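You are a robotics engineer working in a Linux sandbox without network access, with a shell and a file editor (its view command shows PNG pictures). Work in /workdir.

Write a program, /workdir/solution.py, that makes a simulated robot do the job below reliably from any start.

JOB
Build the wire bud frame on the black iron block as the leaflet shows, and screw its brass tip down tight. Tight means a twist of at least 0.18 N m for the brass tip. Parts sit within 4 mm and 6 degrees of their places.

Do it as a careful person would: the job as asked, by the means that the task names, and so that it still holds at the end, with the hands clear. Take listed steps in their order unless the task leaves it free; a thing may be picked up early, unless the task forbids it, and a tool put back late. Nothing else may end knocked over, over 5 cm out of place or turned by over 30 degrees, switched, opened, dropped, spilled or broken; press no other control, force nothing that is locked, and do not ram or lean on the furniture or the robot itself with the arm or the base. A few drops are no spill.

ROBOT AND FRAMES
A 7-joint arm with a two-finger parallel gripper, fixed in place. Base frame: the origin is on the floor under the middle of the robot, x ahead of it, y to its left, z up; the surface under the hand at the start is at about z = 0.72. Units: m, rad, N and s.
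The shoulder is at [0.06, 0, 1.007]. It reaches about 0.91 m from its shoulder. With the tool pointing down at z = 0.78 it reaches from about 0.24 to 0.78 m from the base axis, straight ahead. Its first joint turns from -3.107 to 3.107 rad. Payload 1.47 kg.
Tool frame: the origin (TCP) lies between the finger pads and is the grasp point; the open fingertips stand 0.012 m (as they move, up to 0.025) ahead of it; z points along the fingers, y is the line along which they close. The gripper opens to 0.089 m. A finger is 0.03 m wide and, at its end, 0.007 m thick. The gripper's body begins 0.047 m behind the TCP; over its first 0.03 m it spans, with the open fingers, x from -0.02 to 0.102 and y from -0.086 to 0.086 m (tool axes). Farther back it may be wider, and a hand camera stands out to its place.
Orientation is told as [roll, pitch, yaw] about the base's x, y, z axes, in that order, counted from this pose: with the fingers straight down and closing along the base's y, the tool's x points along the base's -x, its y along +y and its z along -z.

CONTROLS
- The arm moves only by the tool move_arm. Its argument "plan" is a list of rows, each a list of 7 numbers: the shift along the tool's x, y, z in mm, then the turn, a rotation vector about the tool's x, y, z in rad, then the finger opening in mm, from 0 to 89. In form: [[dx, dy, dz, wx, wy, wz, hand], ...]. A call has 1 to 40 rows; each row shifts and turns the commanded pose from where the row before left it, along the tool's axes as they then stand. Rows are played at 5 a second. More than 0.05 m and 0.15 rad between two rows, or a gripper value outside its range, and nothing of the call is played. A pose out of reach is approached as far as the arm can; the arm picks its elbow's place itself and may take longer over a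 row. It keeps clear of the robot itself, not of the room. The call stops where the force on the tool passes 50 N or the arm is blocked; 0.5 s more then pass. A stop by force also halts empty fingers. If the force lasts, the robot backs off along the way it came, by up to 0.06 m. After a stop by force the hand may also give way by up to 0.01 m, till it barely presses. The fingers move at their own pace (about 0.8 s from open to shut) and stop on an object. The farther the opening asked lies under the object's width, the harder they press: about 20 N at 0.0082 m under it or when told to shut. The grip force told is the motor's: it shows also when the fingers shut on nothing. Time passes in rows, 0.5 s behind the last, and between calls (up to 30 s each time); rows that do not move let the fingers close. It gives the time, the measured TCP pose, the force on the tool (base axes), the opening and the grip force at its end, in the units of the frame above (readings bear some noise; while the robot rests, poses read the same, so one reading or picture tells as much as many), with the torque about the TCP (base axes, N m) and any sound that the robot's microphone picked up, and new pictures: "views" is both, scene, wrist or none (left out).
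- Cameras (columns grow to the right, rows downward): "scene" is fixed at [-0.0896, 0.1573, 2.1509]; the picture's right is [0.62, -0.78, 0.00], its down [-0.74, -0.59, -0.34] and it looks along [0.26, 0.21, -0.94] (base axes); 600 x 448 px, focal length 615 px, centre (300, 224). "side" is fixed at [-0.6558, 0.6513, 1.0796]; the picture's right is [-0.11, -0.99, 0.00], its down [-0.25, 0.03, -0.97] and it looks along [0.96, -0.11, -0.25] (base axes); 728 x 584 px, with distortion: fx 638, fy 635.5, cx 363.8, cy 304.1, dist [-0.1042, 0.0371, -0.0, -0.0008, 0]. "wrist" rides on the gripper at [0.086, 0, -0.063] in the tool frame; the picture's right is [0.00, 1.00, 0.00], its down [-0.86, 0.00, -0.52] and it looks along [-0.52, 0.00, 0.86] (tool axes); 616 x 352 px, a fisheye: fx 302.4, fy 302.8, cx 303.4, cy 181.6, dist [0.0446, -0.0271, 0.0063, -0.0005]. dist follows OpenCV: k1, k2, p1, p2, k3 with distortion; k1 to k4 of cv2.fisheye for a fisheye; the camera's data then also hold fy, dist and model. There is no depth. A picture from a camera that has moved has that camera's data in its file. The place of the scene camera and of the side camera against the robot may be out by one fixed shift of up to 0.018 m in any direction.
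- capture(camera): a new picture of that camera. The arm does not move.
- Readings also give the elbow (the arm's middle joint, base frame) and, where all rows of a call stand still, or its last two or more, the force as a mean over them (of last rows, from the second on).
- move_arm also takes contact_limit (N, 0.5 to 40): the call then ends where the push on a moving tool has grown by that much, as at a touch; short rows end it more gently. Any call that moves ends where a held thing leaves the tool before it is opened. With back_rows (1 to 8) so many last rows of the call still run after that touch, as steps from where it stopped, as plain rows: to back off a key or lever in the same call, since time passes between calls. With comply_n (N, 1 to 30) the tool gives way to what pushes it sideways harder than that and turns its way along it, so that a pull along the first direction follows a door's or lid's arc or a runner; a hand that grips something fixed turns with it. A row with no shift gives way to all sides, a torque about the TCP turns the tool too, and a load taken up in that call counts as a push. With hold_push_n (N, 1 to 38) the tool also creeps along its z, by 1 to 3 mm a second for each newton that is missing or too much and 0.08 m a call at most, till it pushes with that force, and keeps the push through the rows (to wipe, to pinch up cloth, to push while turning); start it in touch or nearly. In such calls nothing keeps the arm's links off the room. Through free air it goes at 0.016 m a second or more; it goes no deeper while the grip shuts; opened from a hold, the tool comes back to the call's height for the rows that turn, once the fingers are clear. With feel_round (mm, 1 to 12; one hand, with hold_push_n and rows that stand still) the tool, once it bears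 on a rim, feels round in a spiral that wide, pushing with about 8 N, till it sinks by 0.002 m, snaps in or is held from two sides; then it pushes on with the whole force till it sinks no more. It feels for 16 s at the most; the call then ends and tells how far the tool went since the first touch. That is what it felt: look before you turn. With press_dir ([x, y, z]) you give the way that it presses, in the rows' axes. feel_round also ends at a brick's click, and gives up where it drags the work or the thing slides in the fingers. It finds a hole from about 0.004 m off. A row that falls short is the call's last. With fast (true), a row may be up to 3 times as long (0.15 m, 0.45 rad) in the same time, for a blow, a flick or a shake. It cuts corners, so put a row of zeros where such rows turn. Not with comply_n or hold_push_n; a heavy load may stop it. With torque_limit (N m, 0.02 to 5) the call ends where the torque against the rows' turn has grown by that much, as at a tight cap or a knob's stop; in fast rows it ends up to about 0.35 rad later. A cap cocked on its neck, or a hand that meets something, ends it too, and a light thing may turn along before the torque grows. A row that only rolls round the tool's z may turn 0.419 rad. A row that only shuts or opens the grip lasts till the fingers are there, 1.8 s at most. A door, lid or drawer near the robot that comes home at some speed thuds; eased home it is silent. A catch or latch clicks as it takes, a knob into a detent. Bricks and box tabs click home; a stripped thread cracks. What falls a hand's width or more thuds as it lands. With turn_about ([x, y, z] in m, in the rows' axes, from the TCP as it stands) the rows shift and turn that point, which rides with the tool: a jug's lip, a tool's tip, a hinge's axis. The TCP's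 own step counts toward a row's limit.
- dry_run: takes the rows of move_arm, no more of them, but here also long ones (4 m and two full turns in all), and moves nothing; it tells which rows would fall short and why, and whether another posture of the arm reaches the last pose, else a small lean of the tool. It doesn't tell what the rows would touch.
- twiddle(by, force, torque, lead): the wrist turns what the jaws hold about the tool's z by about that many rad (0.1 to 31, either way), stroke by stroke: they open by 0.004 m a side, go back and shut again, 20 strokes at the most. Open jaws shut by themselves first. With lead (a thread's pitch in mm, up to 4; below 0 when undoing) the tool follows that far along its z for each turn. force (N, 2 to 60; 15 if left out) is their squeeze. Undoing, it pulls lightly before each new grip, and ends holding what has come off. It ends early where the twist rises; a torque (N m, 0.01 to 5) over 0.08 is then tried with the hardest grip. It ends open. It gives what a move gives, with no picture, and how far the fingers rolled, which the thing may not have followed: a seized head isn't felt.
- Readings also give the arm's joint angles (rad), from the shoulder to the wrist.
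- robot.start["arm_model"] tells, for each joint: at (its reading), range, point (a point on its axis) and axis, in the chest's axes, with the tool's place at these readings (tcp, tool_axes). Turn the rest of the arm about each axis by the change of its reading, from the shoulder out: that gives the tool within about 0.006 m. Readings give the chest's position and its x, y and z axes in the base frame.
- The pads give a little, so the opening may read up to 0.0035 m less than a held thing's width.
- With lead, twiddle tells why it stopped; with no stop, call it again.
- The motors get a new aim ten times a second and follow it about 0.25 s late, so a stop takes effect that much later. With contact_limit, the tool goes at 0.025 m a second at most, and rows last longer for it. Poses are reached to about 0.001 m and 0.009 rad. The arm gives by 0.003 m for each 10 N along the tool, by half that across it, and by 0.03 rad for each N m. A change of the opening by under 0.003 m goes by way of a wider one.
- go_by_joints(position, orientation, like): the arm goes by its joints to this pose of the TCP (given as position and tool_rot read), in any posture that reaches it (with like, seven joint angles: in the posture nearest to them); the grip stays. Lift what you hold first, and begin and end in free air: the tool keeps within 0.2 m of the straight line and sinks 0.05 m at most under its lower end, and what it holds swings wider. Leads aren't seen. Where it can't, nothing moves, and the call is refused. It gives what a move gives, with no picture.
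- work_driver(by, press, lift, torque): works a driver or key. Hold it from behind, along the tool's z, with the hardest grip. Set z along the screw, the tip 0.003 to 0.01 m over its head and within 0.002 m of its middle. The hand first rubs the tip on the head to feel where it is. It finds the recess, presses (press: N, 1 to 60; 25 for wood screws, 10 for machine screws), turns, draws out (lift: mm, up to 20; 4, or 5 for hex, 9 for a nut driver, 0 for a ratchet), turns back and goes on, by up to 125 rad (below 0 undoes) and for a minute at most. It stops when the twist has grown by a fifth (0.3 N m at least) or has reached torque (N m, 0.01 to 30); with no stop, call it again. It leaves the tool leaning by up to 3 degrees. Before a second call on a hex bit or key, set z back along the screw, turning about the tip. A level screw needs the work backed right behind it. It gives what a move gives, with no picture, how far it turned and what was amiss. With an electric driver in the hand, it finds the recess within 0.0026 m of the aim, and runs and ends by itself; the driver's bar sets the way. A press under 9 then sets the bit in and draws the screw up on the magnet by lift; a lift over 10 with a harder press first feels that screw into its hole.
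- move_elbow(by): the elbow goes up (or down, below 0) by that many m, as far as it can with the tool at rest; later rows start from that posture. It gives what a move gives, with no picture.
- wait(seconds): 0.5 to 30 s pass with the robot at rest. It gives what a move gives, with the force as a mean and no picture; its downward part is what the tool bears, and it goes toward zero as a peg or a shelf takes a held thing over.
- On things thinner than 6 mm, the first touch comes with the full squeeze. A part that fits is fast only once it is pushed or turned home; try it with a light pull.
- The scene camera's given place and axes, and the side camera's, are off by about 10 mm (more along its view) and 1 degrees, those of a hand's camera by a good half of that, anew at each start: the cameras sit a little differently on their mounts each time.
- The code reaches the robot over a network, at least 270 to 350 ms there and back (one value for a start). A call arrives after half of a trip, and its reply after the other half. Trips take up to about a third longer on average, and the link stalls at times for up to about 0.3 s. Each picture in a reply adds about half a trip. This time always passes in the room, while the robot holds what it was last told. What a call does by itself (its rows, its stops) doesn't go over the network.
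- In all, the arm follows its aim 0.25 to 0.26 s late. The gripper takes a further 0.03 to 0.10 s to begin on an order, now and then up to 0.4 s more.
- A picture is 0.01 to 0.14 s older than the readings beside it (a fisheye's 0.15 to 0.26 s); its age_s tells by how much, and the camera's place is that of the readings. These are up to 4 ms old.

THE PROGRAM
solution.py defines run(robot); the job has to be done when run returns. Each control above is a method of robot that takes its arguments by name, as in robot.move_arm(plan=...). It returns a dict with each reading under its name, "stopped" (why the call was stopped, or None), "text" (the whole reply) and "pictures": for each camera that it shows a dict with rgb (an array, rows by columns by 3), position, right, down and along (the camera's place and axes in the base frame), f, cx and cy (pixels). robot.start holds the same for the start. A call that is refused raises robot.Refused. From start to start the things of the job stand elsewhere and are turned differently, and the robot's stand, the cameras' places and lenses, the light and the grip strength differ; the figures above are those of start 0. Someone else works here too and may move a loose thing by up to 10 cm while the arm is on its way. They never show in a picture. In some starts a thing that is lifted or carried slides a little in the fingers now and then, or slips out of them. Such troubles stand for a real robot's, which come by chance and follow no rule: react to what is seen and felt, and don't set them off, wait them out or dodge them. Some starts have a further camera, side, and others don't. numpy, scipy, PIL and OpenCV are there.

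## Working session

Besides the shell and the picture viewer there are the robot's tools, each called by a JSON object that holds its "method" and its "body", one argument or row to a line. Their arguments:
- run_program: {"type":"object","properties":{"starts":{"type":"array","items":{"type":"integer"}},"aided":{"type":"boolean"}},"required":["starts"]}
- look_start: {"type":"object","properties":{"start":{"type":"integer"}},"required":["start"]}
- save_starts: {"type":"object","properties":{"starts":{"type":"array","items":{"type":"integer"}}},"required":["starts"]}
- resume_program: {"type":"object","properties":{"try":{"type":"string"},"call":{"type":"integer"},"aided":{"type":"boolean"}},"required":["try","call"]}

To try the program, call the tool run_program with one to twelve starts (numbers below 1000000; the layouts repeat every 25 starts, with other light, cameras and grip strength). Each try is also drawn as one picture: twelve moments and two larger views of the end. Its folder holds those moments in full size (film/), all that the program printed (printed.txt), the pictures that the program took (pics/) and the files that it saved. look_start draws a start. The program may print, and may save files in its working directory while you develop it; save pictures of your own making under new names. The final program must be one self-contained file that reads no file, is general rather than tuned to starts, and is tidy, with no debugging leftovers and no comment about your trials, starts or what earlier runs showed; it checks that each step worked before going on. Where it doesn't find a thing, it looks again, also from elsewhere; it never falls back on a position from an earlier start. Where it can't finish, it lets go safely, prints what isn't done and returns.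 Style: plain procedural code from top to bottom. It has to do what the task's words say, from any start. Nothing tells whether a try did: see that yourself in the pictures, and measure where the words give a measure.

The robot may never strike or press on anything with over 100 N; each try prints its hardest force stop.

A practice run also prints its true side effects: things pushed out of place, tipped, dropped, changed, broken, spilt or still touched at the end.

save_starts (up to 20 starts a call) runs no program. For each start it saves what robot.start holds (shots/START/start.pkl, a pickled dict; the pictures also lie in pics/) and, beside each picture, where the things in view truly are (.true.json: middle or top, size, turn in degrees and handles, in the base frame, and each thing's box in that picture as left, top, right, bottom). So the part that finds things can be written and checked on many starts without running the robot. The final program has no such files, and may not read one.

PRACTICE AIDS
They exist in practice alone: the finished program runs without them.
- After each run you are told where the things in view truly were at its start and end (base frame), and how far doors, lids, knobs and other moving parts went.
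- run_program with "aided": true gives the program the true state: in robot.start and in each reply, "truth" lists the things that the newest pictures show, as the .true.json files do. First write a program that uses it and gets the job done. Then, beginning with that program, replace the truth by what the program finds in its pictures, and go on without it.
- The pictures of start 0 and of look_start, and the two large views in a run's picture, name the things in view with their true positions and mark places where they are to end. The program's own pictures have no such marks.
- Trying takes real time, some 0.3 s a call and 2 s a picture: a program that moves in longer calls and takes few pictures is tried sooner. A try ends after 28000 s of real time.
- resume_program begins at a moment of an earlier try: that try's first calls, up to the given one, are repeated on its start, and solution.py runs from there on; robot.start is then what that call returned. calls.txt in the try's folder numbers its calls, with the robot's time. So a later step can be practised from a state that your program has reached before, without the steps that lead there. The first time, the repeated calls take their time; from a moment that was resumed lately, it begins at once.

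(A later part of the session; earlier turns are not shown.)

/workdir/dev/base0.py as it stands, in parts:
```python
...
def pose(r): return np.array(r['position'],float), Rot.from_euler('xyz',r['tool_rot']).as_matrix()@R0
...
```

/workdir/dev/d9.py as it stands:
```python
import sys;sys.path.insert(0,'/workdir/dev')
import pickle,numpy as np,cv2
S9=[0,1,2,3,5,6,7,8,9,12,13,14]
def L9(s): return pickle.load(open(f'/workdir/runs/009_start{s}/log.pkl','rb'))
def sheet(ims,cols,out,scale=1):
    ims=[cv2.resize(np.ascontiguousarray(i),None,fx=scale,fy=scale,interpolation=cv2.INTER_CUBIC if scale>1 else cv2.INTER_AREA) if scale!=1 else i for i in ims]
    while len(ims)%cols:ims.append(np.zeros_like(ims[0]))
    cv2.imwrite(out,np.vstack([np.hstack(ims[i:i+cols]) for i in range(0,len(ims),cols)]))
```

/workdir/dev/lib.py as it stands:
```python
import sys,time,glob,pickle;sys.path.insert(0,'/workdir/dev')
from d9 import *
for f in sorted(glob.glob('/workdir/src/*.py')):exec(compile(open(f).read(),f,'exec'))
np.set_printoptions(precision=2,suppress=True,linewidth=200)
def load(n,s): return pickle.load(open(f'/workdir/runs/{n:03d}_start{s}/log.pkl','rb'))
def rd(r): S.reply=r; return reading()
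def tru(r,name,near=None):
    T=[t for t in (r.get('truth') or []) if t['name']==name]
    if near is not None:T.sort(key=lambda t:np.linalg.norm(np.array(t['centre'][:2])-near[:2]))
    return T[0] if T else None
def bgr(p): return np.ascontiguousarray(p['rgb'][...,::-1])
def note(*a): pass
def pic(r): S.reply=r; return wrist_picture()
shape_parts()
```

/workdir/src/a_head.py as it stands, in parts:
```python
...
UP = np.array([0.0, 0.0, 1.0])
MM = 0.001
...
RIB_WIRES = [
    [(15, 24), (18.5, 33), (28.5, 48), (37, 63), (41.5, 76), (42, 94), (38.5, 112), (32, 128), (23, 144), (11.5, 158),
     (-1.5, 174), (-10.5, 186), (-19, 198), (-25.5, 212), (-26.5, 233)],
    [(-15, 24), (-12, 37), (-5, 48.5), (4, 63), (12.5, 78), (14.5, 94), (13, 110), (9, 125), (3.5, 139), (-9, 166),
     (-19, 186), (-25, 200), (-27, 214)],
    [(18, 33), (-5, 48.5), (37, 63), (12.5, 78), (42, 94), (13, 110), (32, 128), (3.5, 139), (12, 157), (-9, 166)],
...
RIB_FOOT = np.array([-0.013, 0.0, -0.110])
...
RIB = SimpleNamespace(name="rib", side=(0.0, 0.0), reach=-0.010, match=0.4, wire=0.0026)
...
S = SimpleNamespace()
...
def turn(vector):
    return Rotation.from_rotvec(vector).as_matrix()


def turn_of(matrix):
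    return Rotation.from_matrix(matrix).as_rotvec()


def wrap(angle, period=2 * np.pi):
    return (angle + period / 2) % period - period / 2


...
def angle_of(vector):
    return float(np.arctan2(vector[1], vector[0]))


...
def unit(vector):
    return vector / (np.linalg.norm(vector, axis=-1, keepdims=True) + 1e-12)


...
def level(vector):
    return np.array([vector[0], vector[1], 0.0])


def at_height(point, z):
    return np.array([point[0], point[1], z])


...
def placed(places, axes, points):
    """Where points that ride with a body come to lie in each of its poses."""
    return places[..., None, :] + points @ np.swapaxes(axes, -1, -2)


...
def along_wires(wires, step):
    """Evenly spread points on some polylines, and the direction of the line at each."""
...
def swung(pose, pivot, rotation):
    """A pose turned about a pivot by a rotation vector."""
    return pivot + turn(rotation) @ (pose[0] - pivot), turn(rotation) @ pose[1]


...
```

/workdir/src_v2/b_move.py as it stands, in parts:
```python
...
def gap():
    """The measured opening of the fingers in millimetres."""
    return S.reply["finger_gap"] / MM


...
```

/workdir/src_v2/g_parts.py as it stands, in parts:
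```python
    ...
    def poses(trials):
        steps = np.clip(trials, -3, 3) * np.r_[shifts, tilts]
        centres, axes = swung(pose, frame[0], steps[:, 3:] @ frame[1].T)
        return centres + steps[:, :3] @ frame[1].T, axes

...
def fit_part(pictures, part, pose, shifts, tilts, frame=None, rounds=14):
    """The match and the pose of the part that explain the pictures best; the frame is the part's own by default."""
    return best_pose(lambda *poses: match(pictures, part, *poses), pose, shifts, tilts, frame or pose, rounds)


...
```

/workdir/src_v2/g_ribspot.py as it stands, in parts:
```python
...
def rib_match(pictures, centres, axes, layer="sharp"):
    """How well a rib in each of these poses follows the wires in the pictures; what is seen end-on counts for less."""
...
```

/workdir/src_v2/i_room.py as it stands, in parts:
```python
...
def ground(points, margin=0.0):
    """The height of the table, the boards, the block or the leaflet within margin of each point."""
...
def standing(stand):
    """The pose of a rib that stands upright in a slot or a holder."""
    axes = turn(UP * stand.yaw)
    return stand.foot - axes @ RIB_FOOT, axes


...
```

```bash
cd /workdir; cat > dev/w6.py <<'E'
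exec(open('dev/lib.py').read())
n,s=int(sys.argv[1]),int(sys.argv[2]); L=load(n,s); last=-99
for i,r in enumerate(L):
    if 'feel_sag' in r['stack'] and 'feel_into' in r['stack'] and r.get('truth') and r['pictures']:
        vars(S).update(r['state']); place,axes=rd(r)
        t=tru(r,'wire rib',place+[0,0,0])
        T=[t for t in r['truth'] if t['name']=='wire rib']; t=min(T,key=lambda t:np.linalg.norm(np.array(t['centre'])-place))
        st=min(S.slots+S.holders,key=lambda st:np.linalg.norm(level(standing(st)[0]-t['centre'])))
        B=turn(UP*st.yaw)
        print(i,'slot' if st.depth>.02 else 'hold',(np.array(t['centre'])-standing(st)[0])@B*1000-[0,7,0],'dyaw %.0f'%np.degrees(wrap(np.radians(t['yaw'])-st.yaw)),'tilt',t['tilt'],'z',t['foot_top_z'],'tool',(place-st.foot)@B*1000,axes[:,2]@B,'gap %.1f'%gap())
E
for s in 150 169 160; do echo $s; python3 dev/w6.py 30 $s; done
```

```text
150
107 slot [-2.31 -0.77 36.1 ] dyaw -0 tilt 1 z [0.755, 0.99] tool [ 26.59  25.29 130.5 ] [-0.08 -1.    0.  ] gap 31.9
213 slot [ 0.01  1.44 36.1 ] dyaw -2 tilt 1 z [0.754, 0.99] tool [ 26.03  -7.73 129.5 ] [0.07 1.   0.  ] gap 32.4
248 slot [ 1.06  0.49 36.1 ] dyaw 3 tilt 1 z [0.754, 0.989] tool [ 28.1   -7.13 129.3 ] [-0.02  1.    0.01] gap 32.4
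283 slot [ 2.    1.54 36.1 ] dyaw -2 tilt 1 z [0.755, 0.99] tool [ 28.18  -8.72 129.2 ] [0.08 1.   0.04] gap 32.4
318 slot [ 1.16 -1.51 36.1 ] dyaw -1 tilt 2 z [0.753, 0.99] tool [ 27.02 -11.49 128.2 ] [0.05 1.   0.05] gap 32.4
169
161 slot [-0.54  1.36 36.53] dyaw 2 tilt 3 z [0.753, 0.991] tool [ 26.57  -6.08 129.13] [-0.05  1.    0.  ] gap 32.2
198 slot [-0.54  1.36 36.53] dyaw 3 tilt 2 z [0.754, 0.99] tool [ 27.28  -5.99 129.53] [-0.07  1.    0.02] gap 32.2
237 slot [ 0.25  0.75 36.53] dyaw -1 tilt 1 z [0.754, 0.99] tool [ 27.01  -7.81 128.93] [0.   1.   0.04] gap 32.2
282 slot [ 1.29  3.73 36.53] dyaw -1 tilt 2 z [0.754, 0.99] tool [ 27.85  -4.92 129.33] [-0.    1.    0.01] gap 32.2
386 slot [-0.54  1.36 36.53] dyaw 0 tilt 2 z [0.753, 0.99] tool [ 26.05  -5.29 136.63] [-0.03  1.    0.04] gap 30.7
431 slot [-0.97 -0.84 36.53] dyaw 5 tilt 4 z [0.753, 0.991] tool [ 26.11  -6.36 136.13] [-0.1   0.99  0.08] gap 30.7
468 slot [ 0.43 -0.66 37.53] dyaw -3 tilt 2 z [0.754, 0.991] tool [ 25.75  -9.11 137.03] [0.03 1.   0.08] gap 30.7
508 slot [-0.36 -0.04 36.53] dyaw -3 tilt 2 z [0.753, 0.99] tool [ 25.85  -8.17 136.03] [0.02 0.99 0.1 ] gap 30.7
545 slot [ 1.04  0.14 36.53] dyaw -1 tilt 2 z [0.754, 0.99] tool [ 27.8   -7.28 136.33] [-0.02  0.99  0.1 ] gap 30.7
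584 slot [ 1.83 -0.47 36.53] dyaw -5 tilt 2 z [0.754, 0.99] tool [ 26.65  -8.92 136.23] [0.05 0.99 0.1 ] gap 30.7
623 slot [ 1.22 -1.27 37.53] dyaw -2 tilt 2 z [0.755, 0.991] tool [ 26.96  -9.67 137.33] [0.   1.   0.07] gap 30.7
660 slot [-0.18 -1.45 37.53] dyaw -1 tilt 2 z [0.755, 0.991] tool [ 26.29  -9.4  137.53] [-0.01  1.    0.1 ] gap 30.7
160
81 slot [-0.62 -1.55 35.51] dyaw 2 tilt 3 z [0.753, 0.99] tool [ 28.77  26.99 129.51] [-0.04 -0.93 -0.36] gap 30.5
115 slot [ 0.61 -2.24 36.51] dyaw 9 tilt 3 z [0.753, 0.991] tool [ 28.73  30.82 129.11] [-0.01 -0.94 -0.35] gap 28.8
294 slot [-1.63 -0.58 36.51] dyaw -2 tilt 3 z [0.753, 0.991] tool [ 25.48 -14.   132.41] [-0.  1. -0.] gap 31.6
336 slot [-0.27 -0.2  36.51] dyaw 2 tilt 2 z [0.754, 0.989] tool [ 28.34 -12.17 132.21] [-0.07  1.    0.03] gap 31.6
372 slot [-0.27 -0.2  36.51] dyaw -6 tilt 2 z [0.754, 0.99] tool [ 25.92 -13.22 132.71] [0.02 1.   0.03] gap 31.2
409 slot [ 0.22  0.67 36.51] dyaw -2 tilt 1 z [0.754, 0.989] tool [ 28.17 -12.07 132.81] [-0.05  1.    0.02] gap 31.2
454 slot [-2.01  0.78 36.51] dyaw -0 tilt 1 z [0.754, 0.989] tool [ 27.01 -11.07 132.81] [-0.09  1.    0.02] gap 31.2
496 slot [-0.27 -0.2  35.51] dyaw -4 tilt 2 z [0.754, 0.989] tool [ 26.5  -13.2  132.41] [-0.02  1.    0.03] gap 31.2
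534 slot [ 0.22  0.67 36.51] dyaw -3 tilt 2 z [0.754, 0.99] tool [ 27.57 -12.31 133.41] [-0.05  1.    0.03] gap 31.2
571 slot [ 0.22  0.67 36.51] dyaw -3 tilt 2 z [0.754, 0.989] tool [ 28.39 -12.08 133.21] [-0.05  1.    0.03] gap 31.2
627 slot [ 0.71  1.55 37.51] dyaw -3 tilt 1 z [0.755, 0.99] tool [ 27.39  -9.57 130.91] [0.03 1.   0.01] gap 32.3
662 slot [-1.52  1.65 36.51] dyaw 1 tilt 1 z [0.754, 0.99] tool [ 26.03  -8.12 130.21] [-0.05  1.    0.02] gap 32.3
705 slot [-2.89  1.27 36.51] dyaw -2 tilt 1 z [0.754, 0.99] tool [ 24.8   -9.49 130.11] [0.01 1.   0.03] gap 32.3
742 slot [-1.52  1.65 36.51] dyaw -0 tilt 1 z [0.754, 0.99] tool [ 26.69  -8.37 130.51] [-0.04  1.    0.02] gap 32.3
856 slot [ 0.61 -2.24 35.51] dyaw 2 tilt 1 z [0.754, 0.988] tool [ 24.66  23.86 145.31] [ 0.06 -0.99 -0.11] gap 30.1
```

```bash
cd /workdir; cat > dev/w7.py <<'E'
exec(open('dev/lib.py').read())
from scipy.optimize import linprog
wires=[np.insert(np.array(w)*MM,1,0.0,axis=1)+RIB_FOOT for w in RIB_WIRES+[[(-15,24),(-15,0),(15,0),(15,24),(-15,24)]]]
FINE=along_wires(wires,MM)[0]
def settled(pose):
    pts=placed(*pose,FINE); com=pose[0]+pose[1]@(RIB_FOOT+[.012,0,.085])
    A=np.c_[np.ones(len(pts)),(pts-com)[:,:2]]
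    z,a,b=linprog([1,0,0],A_ub=-A,b_ub=-(ground(pts)+.0013),bounds=(None,None)).x
    n=unit(np.array([-a,-b,1.0])); n*=np.sign(n@pose[1][:,1])
    return swung((pose[0]+(z-com[2])*UP,pose[1]),at_height(com,z),np.cross(pose[1][:,1],n))
for s in map(int,sys.argv[2:]):
    L=load(int(sys.argv[1]),s)
    for i,r in enumerate(L):
        if r['tag']=='shut' and r['pictures'] and 'rib' in r['state']['poses']:
            nxt=[q for q in L[i:i+12] if 'feel_into' in q['stack'] and q['pictures']]
            vars(S).update(r['state']); pose=S.poses['rib']; p2=settled(pose); place,axes=rd(r)
            P=[pic(q) for q in L[i-7:i] if q['tag'] in('hover','ribstereo') and q['pictures']]
            sc=rib_match(P,pose[0][None],pose[1][None])[0]
            sc2,p3=fit_part(P,RIB,p2,[.001,0,.001],[0,.01,0])
            print(s,i,'settle: d %.1f'%((p2[0]-pose[0])@pose[1][:,1]*1000),'rot',np.degrees(turn_of(pose[1].T@p2[1])),'%.2f %.2f'%(sc,sc2),end=' ')
            if nxt and nxt[0].get('truth'):
                q=nxt[0]; pl,ax=rd(q); t=min([t for t in q['truth'] if t['name']=='wire rib'],key=lambda t:np.linalg.norm(np.array(t['centre'])-pl))
                for p in (pose,p3):
                    R=ax@axes.T@p[1]; c=pl+ax@axes.T@(p[0]+p[1]@[0,0,.007]-place)
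                    print('| dyaw %.1f'%np.degrees(wrap(angle_of(R[:,0])-np.radians(t['yaw']))),'lean',np.degrees(R[2,:2]),'dc',(c-t['centre'])@R*1000,end=' ')
                print('true tilt',t['tilt'],end='')
            print()
E
OMP_NUM_THREADS=1 python3 dev/w7.py 30 150 169 160 | sed 's/  */ /g'
```

```text
150 79 settle: d -0.5 rot [-0.12 -0. -1.01] 0.74 0.77 
150 100 settle: d -4.1 rot [ 0.72 0. -4.32] 0.77 0.58 | dyaw -0.1 lean [ 0.59 -0.8 ] dc [0.36 0.62 1.41] | dyaw -4.4 lean [ 0.48 -0.04] dc [ 0.79 -3.53 -0.95] true tilt 1
150 186 settle: d 1.4 rot [-0.64 -0. 0.93] 0.62 0.61 
150 206 settle: d 1.0 rot [-0.74 -0. 1.8 ] 0.75 0.72 | dyaw -1.8 lean [-0.67 0.14] dc [ 0.28 -1.02 1.21] | dyaw 0.0 lean [-0.74 -0.58] dc [0.24 0.03 0.94] true tilt 1
169 98 settle: d 1.2 rot [ 0.22 -0. 1.54] 0.58 0.55 
169 101 settle: d 1.2 rot [ 0.22 -0. 1.54] 0.42 0.61 
numpy/_core/fromnumeric.py:3860: RuntimeWarning: Mean of empty slice.
  return _methods._mean(a, axis=axis, dtype=dtype,
numpy/_core/_methods.py:144: RuntimeWarning: invalid value encountered in scalar divide
  ret = ret.dtype.type(ret / rcount)
Traceback (most recent call last):
  File "/workdir/dev/w7.py", line 18, in <module>
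    sc=rib_match(P,pose[0][None],pose[1][None])[0]
       ~~~~~~~~~~~~~~~~~~~~~~~~~~~~~~~~~~~~~~~~^^^
IndexError: invalid index to scalar variable.
```

```bash
cd /workdir && ls && wc -l src/*.py && cat mk.sh && cat src/a_head.py src/b_move.py
```

```text
__pycache__
dev
he4.npy
mk.sh
nt.sh
pics
rn.sh
runs
shots
solution.py
src
src_v1
src_v2
start0
tab.py
v
   198 src/a_head.py
   230 src/b_move.py
    72 src/c_cam.py
    77 src/d_block.py
    89 src/e_board.py
    27 src/f_prong.py
   184 src/g_parts.py
   105 src/g_ribspot.py
   104 src/h_survey.py
   138 src/i_room.py
   322 src/j_grip.py
   233 src/k_steps.py
   183 src/l_ribs.py
   264 src/m_fallen.py
    39 src/z_run.py
  2265 total
#!/bin/bash
cd /workdir; cat src/[a-y]_*.py "$@" dev/dbg.py > solution.py; python3 -m py_compile solution.py
"""Builds the wire bud frame on the iron block: ribs, band, hoops, crown cup and brass tip.

Lengths are in metres and angles in radians; finger openings are in millimetres.
"""
from types import SimpleNamespace

import cv2
import numpy as np
from scipy import ndimage
from scipy.optimize import least_squares
from scipy.spatial import cKDTree
from scipy.spatial.transform import Rotation

UP = np.array([0.0, 0.0, 1.0])
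MM = 0.001

# The robot.
TOOL_DOWN = np.diag([-1.0, 1.0, -1.0])
SHOULDER = np.array([0.06, 0.0, 1.007])
CAMERA_AT = np.array([0.0862, 0.0, -0.0628])
CAMERA_AXES = np.array([[0.0, -0.856, -0.517], [1.0, 0.0, 0.0], [0.0, -0.517, 0.856]])
FOREARM_RADIUS = 0.055

# The room that each box of the hand should have, from the fingertips to the wrist, and the cost of a collision.
HAND_ROOM = np.array([4, 5, 8, 10, 14, 14, 16, 20]) * MM
BLOCKED = 100.0

# The block, with heights counted from its top. Its rod ends in the threaded stud.
BLOCK_RADIUS, BLOCK_HEIGHT, ROD_HEIGHT = 0.070, 0.030, 0.227
SLOT_MIDDLE, SLOT_DEPTH = 0.043, 0.024

# The two parts boards, left (1) and right (-1): half sizes and places, away from the robot and toward the block.
BOARD_HEIGHT = 0.009
BOARD_HALF = np.array([0.100, 0.190])
HOLDERS = [(-0.020, 0.158), (-0.020, 0.116), (-0.020, 0.074), (-0.020, 0.032)]
HOLDER_HALF, HOLDER_HEIGHT, RAIL_HEIGHT = (0.026, 0.012), 0.027, 0.020
RAILS = {1: [((-0.020, -0.090), (0.005, 0.052)), ((0.020, -0.090), (0.005, 0.052))],
         -1: [((0.0, -0.030), (0.086, 0.005)), ((0.0, -0.110), (0.086, 0.005))]}
FREE_SPOTS = [(1, 0.055, 0.100), (1, 0.055, 0.020), (1, -0.065, 0.090), (-1, 0.055, 0.100), (-1, 0.055, 0.030),
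              (-1, -0.065, 0.090), (-1, 0.0, -0.070)]

# A loose rib is laid flat beside the holders, or propped on two of them: that point of it on their edge, at that slope.
RIB_BEDS = [(outward, inward) for outward in (0.06, 0.145) for inward in (0.06, -0.02)]
RIB_PROPS = [(0.006, 0.137), (0.006, 0.095), (0.006, 0.053)]
RIB_PROPPED_AT, RIB_PROPPED_SLOPE = np.array([0.0194, 0.0, 0.061]), 0.157

# The leaflet leans behind the block: half its width, its depth, its height and its slope.
LEAFLET_HALF, LEAFLET_DEPTH, LEAFLET_HEIGHT, LEAFLET_SLOPE = 0.210, 0.193, 0.265, 2.0

# A rib's wires in millimetres, outward and upward from the middle of its foot's lower edge.
RIB_WIRES = [
    [(15, 24), (18.5, 33), (28.5, 48), (37, 63), (41.5, 76), (42, 94), (38.5, 112), (32, 128), (23, 144), (11.5, 158),
     (-1.5, 174), (-10.5, 186), (-19, 198), (-25.5, 212), (-26.5, 233)],
    [(-15, 24), (-12, 37), (-5, 48.5), (4, 63), (12.5, 78), (14.5, 94), (13, 110), (9, 125), (3.5, 139), (-9, 166),
     (-19, 186), (-25, 200), (-27, 214)],
    [(18, 33), (-5, 48.5), (37, 63), (12.5, 78), (42, 94), (13, 110), (32, 128), (3.5, 139), (12, 157), (-9, 166)],
    [(42, 74.5), (55, 74.5)], [(26, 140.5), (38, 140.5)], [(-10, 186), (3, 186)]]
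RIB_FOOT = np.array([-0.013, 0.0, -0.110])
RIB_GRIP, RIB_PRONG, RIB_HEIGHT = (0.009, 0.169), (0.054, 0.075), 0.234

# Where a fallen rib can be taken: outward and upward in millimetres, the slant of its edges if they run side by side.
RIB_HOLDS = [(0, 10, 0.0), (14, 52, 0.52), (26.8, 100, -0.05), (24.5, 114, -0.2), (15, 140, None),
             (2, 162, None), (-13, 185, None)]
RIB_THICKNESS, RIB_WIDTH = 3.0, 31.0

# The parts. Heights count from a part's middle, and seat is that middle's height over the block's top.
# The pads bear on a part between the heights of side, where it is width millimetres thick, and end at reach.
RIB = SimpleNamespace(name="rib", side=(0.0, 0.0), reach=-0.010, match=0.4, wire=0.0026)
BAND = SimpleNamespace(name="woven band", radius=0.0905, half=0.0115, seat=0.0635, side=(0.002, 0.010), reach=-0.004,
                       match=0.5, width=4.0, wire=0.0032, wires=(-0.010, 0.010), home=(1, 0.0, -0.090))
LARGE_HOOP = SimpleNamespace(name="large hoop", radius=0.0725, half=0.0035, seat=0.121, side=(0.0, 0.0), reach=-0.008,
                             match=0.6, width=6.5, wire=0.005, wires=(0.0,), home=(-1, 0.0, -0.070))
SMALL_HOOP = SimpleNamespace(name="small hoop", radius=0.036, half=0.0035, seat=0.166, side=(0.0, 0.0), reach=-0.010,
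                             match=0.6, width=77.0, wire=0.005, wires=(0.0,), home=(1, 0.0, -0.090))
CUP = SimpleNamespace(name="crown cup", radius=0.025, half=0.011, seat=0.205, side=(-0.006, 0.004), reach=-0.008,
                      match=0.62, width=50.0, profile=np.array([(-11, 25), (4, 25), (11, 21)]) * MM)
TIP = SimpleNamespace(name="brass tip", radius=0.013, half=0.018, seat=0.234, side=(-0.014, -0.005), reach=-0.015,
                      match=0.5, width=26.0, profile=np.array([(-18, 13), (-4.5, 13), (0, 11.2), (8, 5.8), (18, 1.3)]) * MM)
RINGS = (BAND, LARGE_HOOP, SMALL_HOOP)
PARTS = (*RINGS, CUP, TIP)

# The tip lies on its knurl or on its cone: the tilt of its axis and the height of its middle.
TIP_ON_ITS_SIDE = [(np.pi / 2, 0.013), (1.885, 0.011)]

THREAD_PITCH, TWIST = 1.25, 0.27

# Places to look at when a part is sought: from the block, away from the robot and to the left, and the camera's side.
TABLE_SWEEP = [(0.05, -0.3, 0.0), (-0.1, -0.25, 0.0), (-0.03, -0.5, -1.0), (-0.1, -0.05, 2.3), (0.12, -0.15, -1.5),
               (0.0, 0.3, 0.0), (-0.1, 0.15, -2.3), (0.12, 0.15, 1.5), (-0.03, 0.5, 1.0), (0.0, -0.35, 2.0)]

# Offsets in millimetres at which a rib's foot is tried on its slot: along and across it.
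SLOT_PROBES = ([(0, 0), (0, 0), (-2.5, 0), (2.5, 0), (-5, 0), (5, 0), (0, 1.5), (0, -1.5), (-7.5, 0), (7.5, 0)]
               + [(along, across) for along in (-2.5, 2.5, -5, 5) for across in (1.5, -1.5)]
               + [(-10, 0), (10, 0), (-12.5, 0), (12.5, 0), (0, 3), (0, -3)])

# The same for a rib that is held by its edges: rounds with an offset along the slot and a twist, and offsets across it.
WIDE_ROUNDS = [(0, 0.0), (0, 0.04), (-2, -0.04), (2, 0.0), (-2, 0.04), (2, -0.04), (-4, 0.0), (4, 0.0)]
WIDE_PROBES = [0, 1.1, -1.1, 2.2, -2.2, 3.3, -3.3, 4.4, -4.4]

# Offsets in millimetres at which a part is tried on the stud: along and across the fingers' closing line.
STUD_PROBES = [(0, 0), (0, 1.4), (0, -1.4), (1.2, 0), (-1.2, 0), (0, 0), (0, 2.8), (0, -2.8),
               (1.2, 1.4), (-1.2, 1.4), (1.2, -1.4), (-1.2, -1.4), (0, 0), (0, 4.2), (0, -4.2), (0, 0)]

S = SimpleNamespace()


class Unfinished(Exception):
    """A step that cannot be completed."""


# ---------------------------------------------------------------- geometry

def turn(vector):
    return Rotation.from_rotvec(vector).as_matrix()


def turn_of(matrix):
    return Rotation.from_matrix(matrix).as_rotvec()


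def wrap(angle, period=2 * np.pi):
    return (angle + period / 2) % period - period / 2


def heading(angle):
    """Level unit vectors for one angle or an array of angles."""
    return np.stack([np.cos(angle), np.sin(angle), np.zeros_like(angle)], -1)


def angle_of(vector):
    return float(np.arctan2(vector[1], vector[0]))


def bearing(point):
    """Direction of a point as seen from the shoulder."""
    return angle_of(point - SHOULDER)


def unit(vector):
    return vector / (np.linalg.norm(vector, axis=-1, keepdims=True) + 1e-12)


def angle_between(one, other):
    return float(np.arccos(np.clip(one @ other, -1, 1)))


def level(vector):
    return np.array([vector[0], vector[1], 0.0])


def at_height(point, z):
    return np.array([point[0], point[1], z])


def upright(yaw):
    """Tool axes with the fingers straight down and the camera on the side that yaw points to."""
    return turn(UP * (yaw + np.pi)) @ TOOL_DOWN


def placed(places, axes, points):
    """Where points that ride with a body come to lie in each of its poses."""
    return places[..., None, :] + points @ np.swapaxes(axes, -1, -2)


def axes_about(axis):
    """Axes whose third is the given one, and whose first is level."""
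    first = unit(np.cross(UP, axis)) if abs(axis[2]) < 0.99999 else heading(0.0)
    return np.stack([first, np.cross(axis, first), axis], 1)


def along_wires(wires, step):
    """Evenly spread points on some polylines, and the direction of the line at each."""
    points, directions = [], []
    for wire in wires:
        for start, end in zip(wire, wire[1:]):
            count = max(1, round(np.linalg.norm(end - start) / step))
            points += [start + (end - start) * (k + 0.5) / count for k in range(count)]
            directions += [unit(end - start)] * count
    return np.array(points), np.array(directions)


def swung(pose, pivot, rotation):
    """A pose turned about a pivot by a rotation vector."""
    return pivot + turn(rotation) @ (pose[0] - pivot), turn(rotation) @ pose[1]


def circle(radius, height, count):
    return radius * heading(np.linspace(0, 2 * np.pi, count + 1)) + height * UP


def shape_parts():
    """Gives each part its points in its own axes; those of wire parts come with the wire's direction."""
    wires = [np.insert(np.array(wire) * MM, 1, 0.0, axis=1) + RIB_FOOT for wire in RIB_WIRES]
    RIB.points, RIB.directions = along_wires(wires, 0.007)
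    for ring in RINGS:
        ring.points, ring.directions = along_wires([circle(ring.radius, height, 72) for height in ring.wires], 1.0)
    for solid in (CUP, TIP):
        solid.points = np.vstack([circle(radius, height, 16) for height, radius in solid.profile])

# ---------------------------------------------------------------- moving

def reading():
    """The measured place and axes of the tool."""
    axes = Rotation.from_euler("xyz", S.reply["tool_rot"]).as_matrix() @ TOOL_DOWN
    return np.array(S.reply["position"], float), axes


def stretch(place, axes):
    """Distance from the shoulder to the wrist; the arm is straight at 0.649."""
    arm = place - SHOULDER
    axial = (arm * axes[..., 2]).sum(-1)
    return np.hypot(np.linalg.norm(np.cross(arm, axes[..., 2]), axis=-1) - 0.076, axial - 0.247)


def leaned(place, axes, angle):
    """The axes turned, by one angle or several, so that the fingers point away from the robot."""
    return turn(np.multiply.outer(angle, heading(bearing(place) - np.pi / 2))) @ axes


def holding(point, place, axes, limit=0.632):
    """The tool pose that puts a point of the tool at a place, leaning no more than the reach asks."""
    leaning = leaned(place, axes, np.arange(0.0, 1.3, 0.01))
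    places = place - leaning @ point
    least = np.maximum(stretch(places, leaning), limit).argmin()
    return places[least], leaning[least]


def within_reach(place, axes, limit=0.632):
    return holding(np.zeros(3), place, axes, limit)


def lean_and_roll(place, axes):
    """Splits tool axes into a lean from the vertical and the wrist's roll from its middle."""
    pivot = np.cross(-UP, axes[:, 2])
    lean = pivot / max(np.linalg.norm(pivot), 1e-9) * np.arccos(np.clip(-axes[2, 2], -1, 1))
    return lean, wrap(angle_of(turn(-lean) @ axes[:, 0]) - bearing(place))


def line(start, end, step=0.045, swing=0.14):
    """Poses along a straight line, turning the shortest way."""
    rotation = turn_of(start[1].T @ end[1])
    count = max(1, int(np.ceil(max(np.linalg.norm(end[0] - start[0]) / step, np.linalg.norm(rotation) / swing))))
    return [(start[0] + (end[0] - start[0]) * k / count, start[1] @ turn(rotation * k / count))
            for k in range(1, count + 1)]


def arc(start, end):
    """Poses along a curve round the robot that keeps the wrist's roll within its range."""
    def numbers(pose):
        lean, roll = lean_and_roll(*pose)
        return np.r_[np.linalg.norm(level(pose[0] - SHOULDER)), bearing(pose[0]), pose[0][2], roll, lean]

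    def pose_of(x):
        place = at_height(SHOULDER + x[0] * heading(x[1]), x[2])
        return within_reach(place, turn(x[4:]) @ upright(x[1] + x[3]), limit)

    limit = max(0.63, stretch(*start), stretch(*end)) + 0.002
    first, last = numbers(start), numbers(end)
    way = np.hypot(max(first[0], last[0]) * (last[1] - first[1]), np.linalg.norm((last - first)[[0, 2]]))
    swing = np.hypot(last[1] + last[3] - first[1] - first[3], np.linalg.norm(last[4:] - first[4:]))
    count = max(1, int(np.ceil(max(way / 0.044, swing / 0.135))))
    poses = [start]
    for k in range(1, count + 1):
        poses += line(poses[-1], end if k == count else pose_of(first + (last - first) * k / count), 0.049, 0.148)
    return poses[1:]


def play(poses, still=0, views="none", **options):
    """Sends the tool through the poses and keeps track of its commanded pose. True if nothing stopped it."""
    poses = [step for pair in zip([S.pose, *poses], poses) for step in line(*pair, 0.0495, 0.149)]
    poses += [poses[-1] if poses else S.pose] * still
    while poses:
        batch, poses = poses[:40], poses[40:]
        trail = [S.pose] + batch
        plan = [[*(a[1].T @ (b[0] - a[0]) / MM), *turn_of(a[1].T @ b[1]), S.opening] for a, b in zip(trail, batch)]
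        S.reply = S.robot.move_arm(plan=np.array(plan, float).tolist(), views="none" if poses else views, **options)
        S.pose = batch[-1]
        place, axes = reading()
        if S.reply["stopped"]:
            steps = [pose for a, b in zip(trail, batch) for pose in line(a, b, 0.3 * MM, 0.003)]
            S.pose = min(steps, key=lambda pose: np.linalg.norm(pose[0] - place)
                         + 0.1 * np.linalg.norm(turn_of(pose[1].T @ axes)))
        fell_short = "out of reach" in S.reply["text"]
        if fell_short or "now the measured one" in S.reply["text"] or np.linalg.norm(S.pose[0] - place) > 0.008:
            S.pose = (place, axes)
        if fell_short or S.reply["stopped"]:
            return False
    if still >= 2:
        S.pose = (reading()[0], S.pose[1])
    return True


def move(place, axes=None, step=0.045, **options):
    """A straight move of the tool."""
    return play(line(S.pose, (place, S.pose[1] if axes is None else axes), step), **options)


def fingers(opening, still=2, **options):
    S.opening = opening
    play([], still, **options)


def joint_frames(angles):
    """Tool pose, joint points and joint axes of the arm at these joint angles."""
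    model = S.robot.start["arm_model"]
    chest = np.array(S.robot.start["chest position"])
    rotation, shift, points, axes = np.eye(3), np.zeros(3), [], []
    for axis, point, angle, rest in zip(model["axis"], model["point"], angles, model["at"]):
        axis, point = unit(np.array(axis)), chest + point
        points.append(rotation @ point + shift)
        axes.append(rotation @ axis)
        step = turn(axis * (angle - rest))
        shift, rotation = shift + rotation @ (point - step @ point), rotation @ step
    tool = rotation @ (chest + model["tcp"]) + shift, rotation @ np.array(model["tool_axes"]).T
    return tool, np.array(points), np.array(axes)


def plain_posture(place, axes):
    """Joint angles for a pose with the elbow up."""
    angles = np.array([bearing(place), 0, 0, 1.8, 0, 1.2, -lean_and_roll(place, axes)[1]])
    for _ in range(40):
        tool, points, joints = joint_frames(angles)
        jacobian = np.vstack([np.cross(joints, tool[0] - points).T, 0.3 * joints.T])
        jacobian[:, 2] = 0
        miss = np.r_[place - tool[0], 0.3 * turn_of(axes @ tool[1].T)]
        change = jacobian.T @ np.linalg.solve(jacobian @ jacobian.T + 1e-4 * np.eye(6), miss)
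        angles += change / max(1.0, np.abs(change).max() / 0.3)
    return angles


def go_by_joints(place, axes):
    """Goes to a pose high over the table and takes up the plain posture there."""
    angles = Rotation.from_matrix(axes @ TOOL_DOWN).as_euler("xyz")
    try:
        S.reply = S.robot.go_by_joints(position=place.tolist(), orientation=angles.tolist(),
                                       like=plain_posture(place, axes).tolist())
    except S.robot.Refused:
        return play(arc(S.pose, (place, axes)))
    S.pose = reading() if S.reply["stopped"] else (place, axes)
    return not S.reply["stopped"]


def elbow_up():
    """Brings the elbow back over the arm's line, so that the forearm stays high."""
    if abs(S.reply["joint angles"][2]) > 0.35:
        S.reply = S.robot.move_elbow(by=0.3)


def viewpoint(target, distance, yaw, slant=0.3, floor=0.0):
    """A tool pose that shows the target from that distance, with the camera on the yaw side.

    slant is the angle between the line of sight and the fingers; floor is the lowest height of the tool.
    """
    for angle in np.arange(0.0, 1.3, 0.03):
        axes = leaned(target, upright(yaw), angle)
        sight = axes @ np.array([-np.sin(slant), 0, np.cos(slant)])
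        place = target - sight * distance - axes @ CAMERA_AT
        place = place - sight * max(0.0, floor - place[2]) / max(-sight[2], 0.3)
        if stretch(place, axes) < 0.625:
            break
    return place, axes


def look_from(pose):
    """Goes there, comes to rest and takes a picture with the hand's camera."""
    play(arc(S.pose, pose), still=3, views="wrist")
    return wrist_picture()


def carry(point, places, axes, start=None, limit=0.632):
    """Poses that take a point of the tool along straight lines through the places."""
    poses = [start or S.pose]
    for place in places:
        here = poses[-1][0] + poses[-1][1] @ point
        for waypoint, _ in line((here, axes), (place, axes), 0.04):
            poses += line(poses[-1], holding(point, waypoint, axes, limit), 0.049)
    return poses[1:]


def where(point):
    """Measured place of a point that rides with the tool."""
    place, axes = reading()
    return place + axes @ point


def in_tool(place):
    """A place in the tool's measured axes."""
    origin, axes = reading()
    return axes.T @ (place - origin)


def aim(point, target, loose=None):
    """Brings a point of the tool over the target, as finely as the arm's millimetre steps allow.

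    A miss in the direction loose counts for less.
    """
    weights = np.eye(3) if loose is None else np.eye(3) - 0.6 * np.outer(loose, loose)
    steps = patch(np.zeros(3), 0.0, span(MM, MM), span(MM, MM)).reshape(-1, 3)
    for _ in range(4):
        miss = level(target - where(point))
        options = np.round(miss / MM) * MM + steps
        costs = np.linalg.norm((miss - options) @ weights, axis=1)
        if np.linalg.norm(miss @ weights) < max(0.5 * MM, costs.min() + 0.15 * MM):
            break
        if not move(S.pose[0] + options[costs.argmin()], still=1):
            break


def clear_height():
    """A height of the tool at which the fingers pass over everything."""
    return max([S.block[2] + 0.268] + [centre[2] + 0.06 for centre, _ in S.poses.values()])


def rise():
    """Straight up to the clear height; a move that is cut short is taken up again."""
    for _ in range(3):
        if S.pose[0][2] < clear_height() - MM:
            play(carry(np.zeros(3), [at_height(S.pose[0], clear_height())], S.pose[1], limit=0.64))


def gap():
    """The measured opening of the fingers in millimetres."""
    return S.reply["finger_gap"] / MM


def touch_down(distance, force=2.0):
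    """Lowers the tool slowly until it meets something. True if it did."""
    return not move(S.pose[0] - distance * UP, step=MM, contact_limit=force)
```

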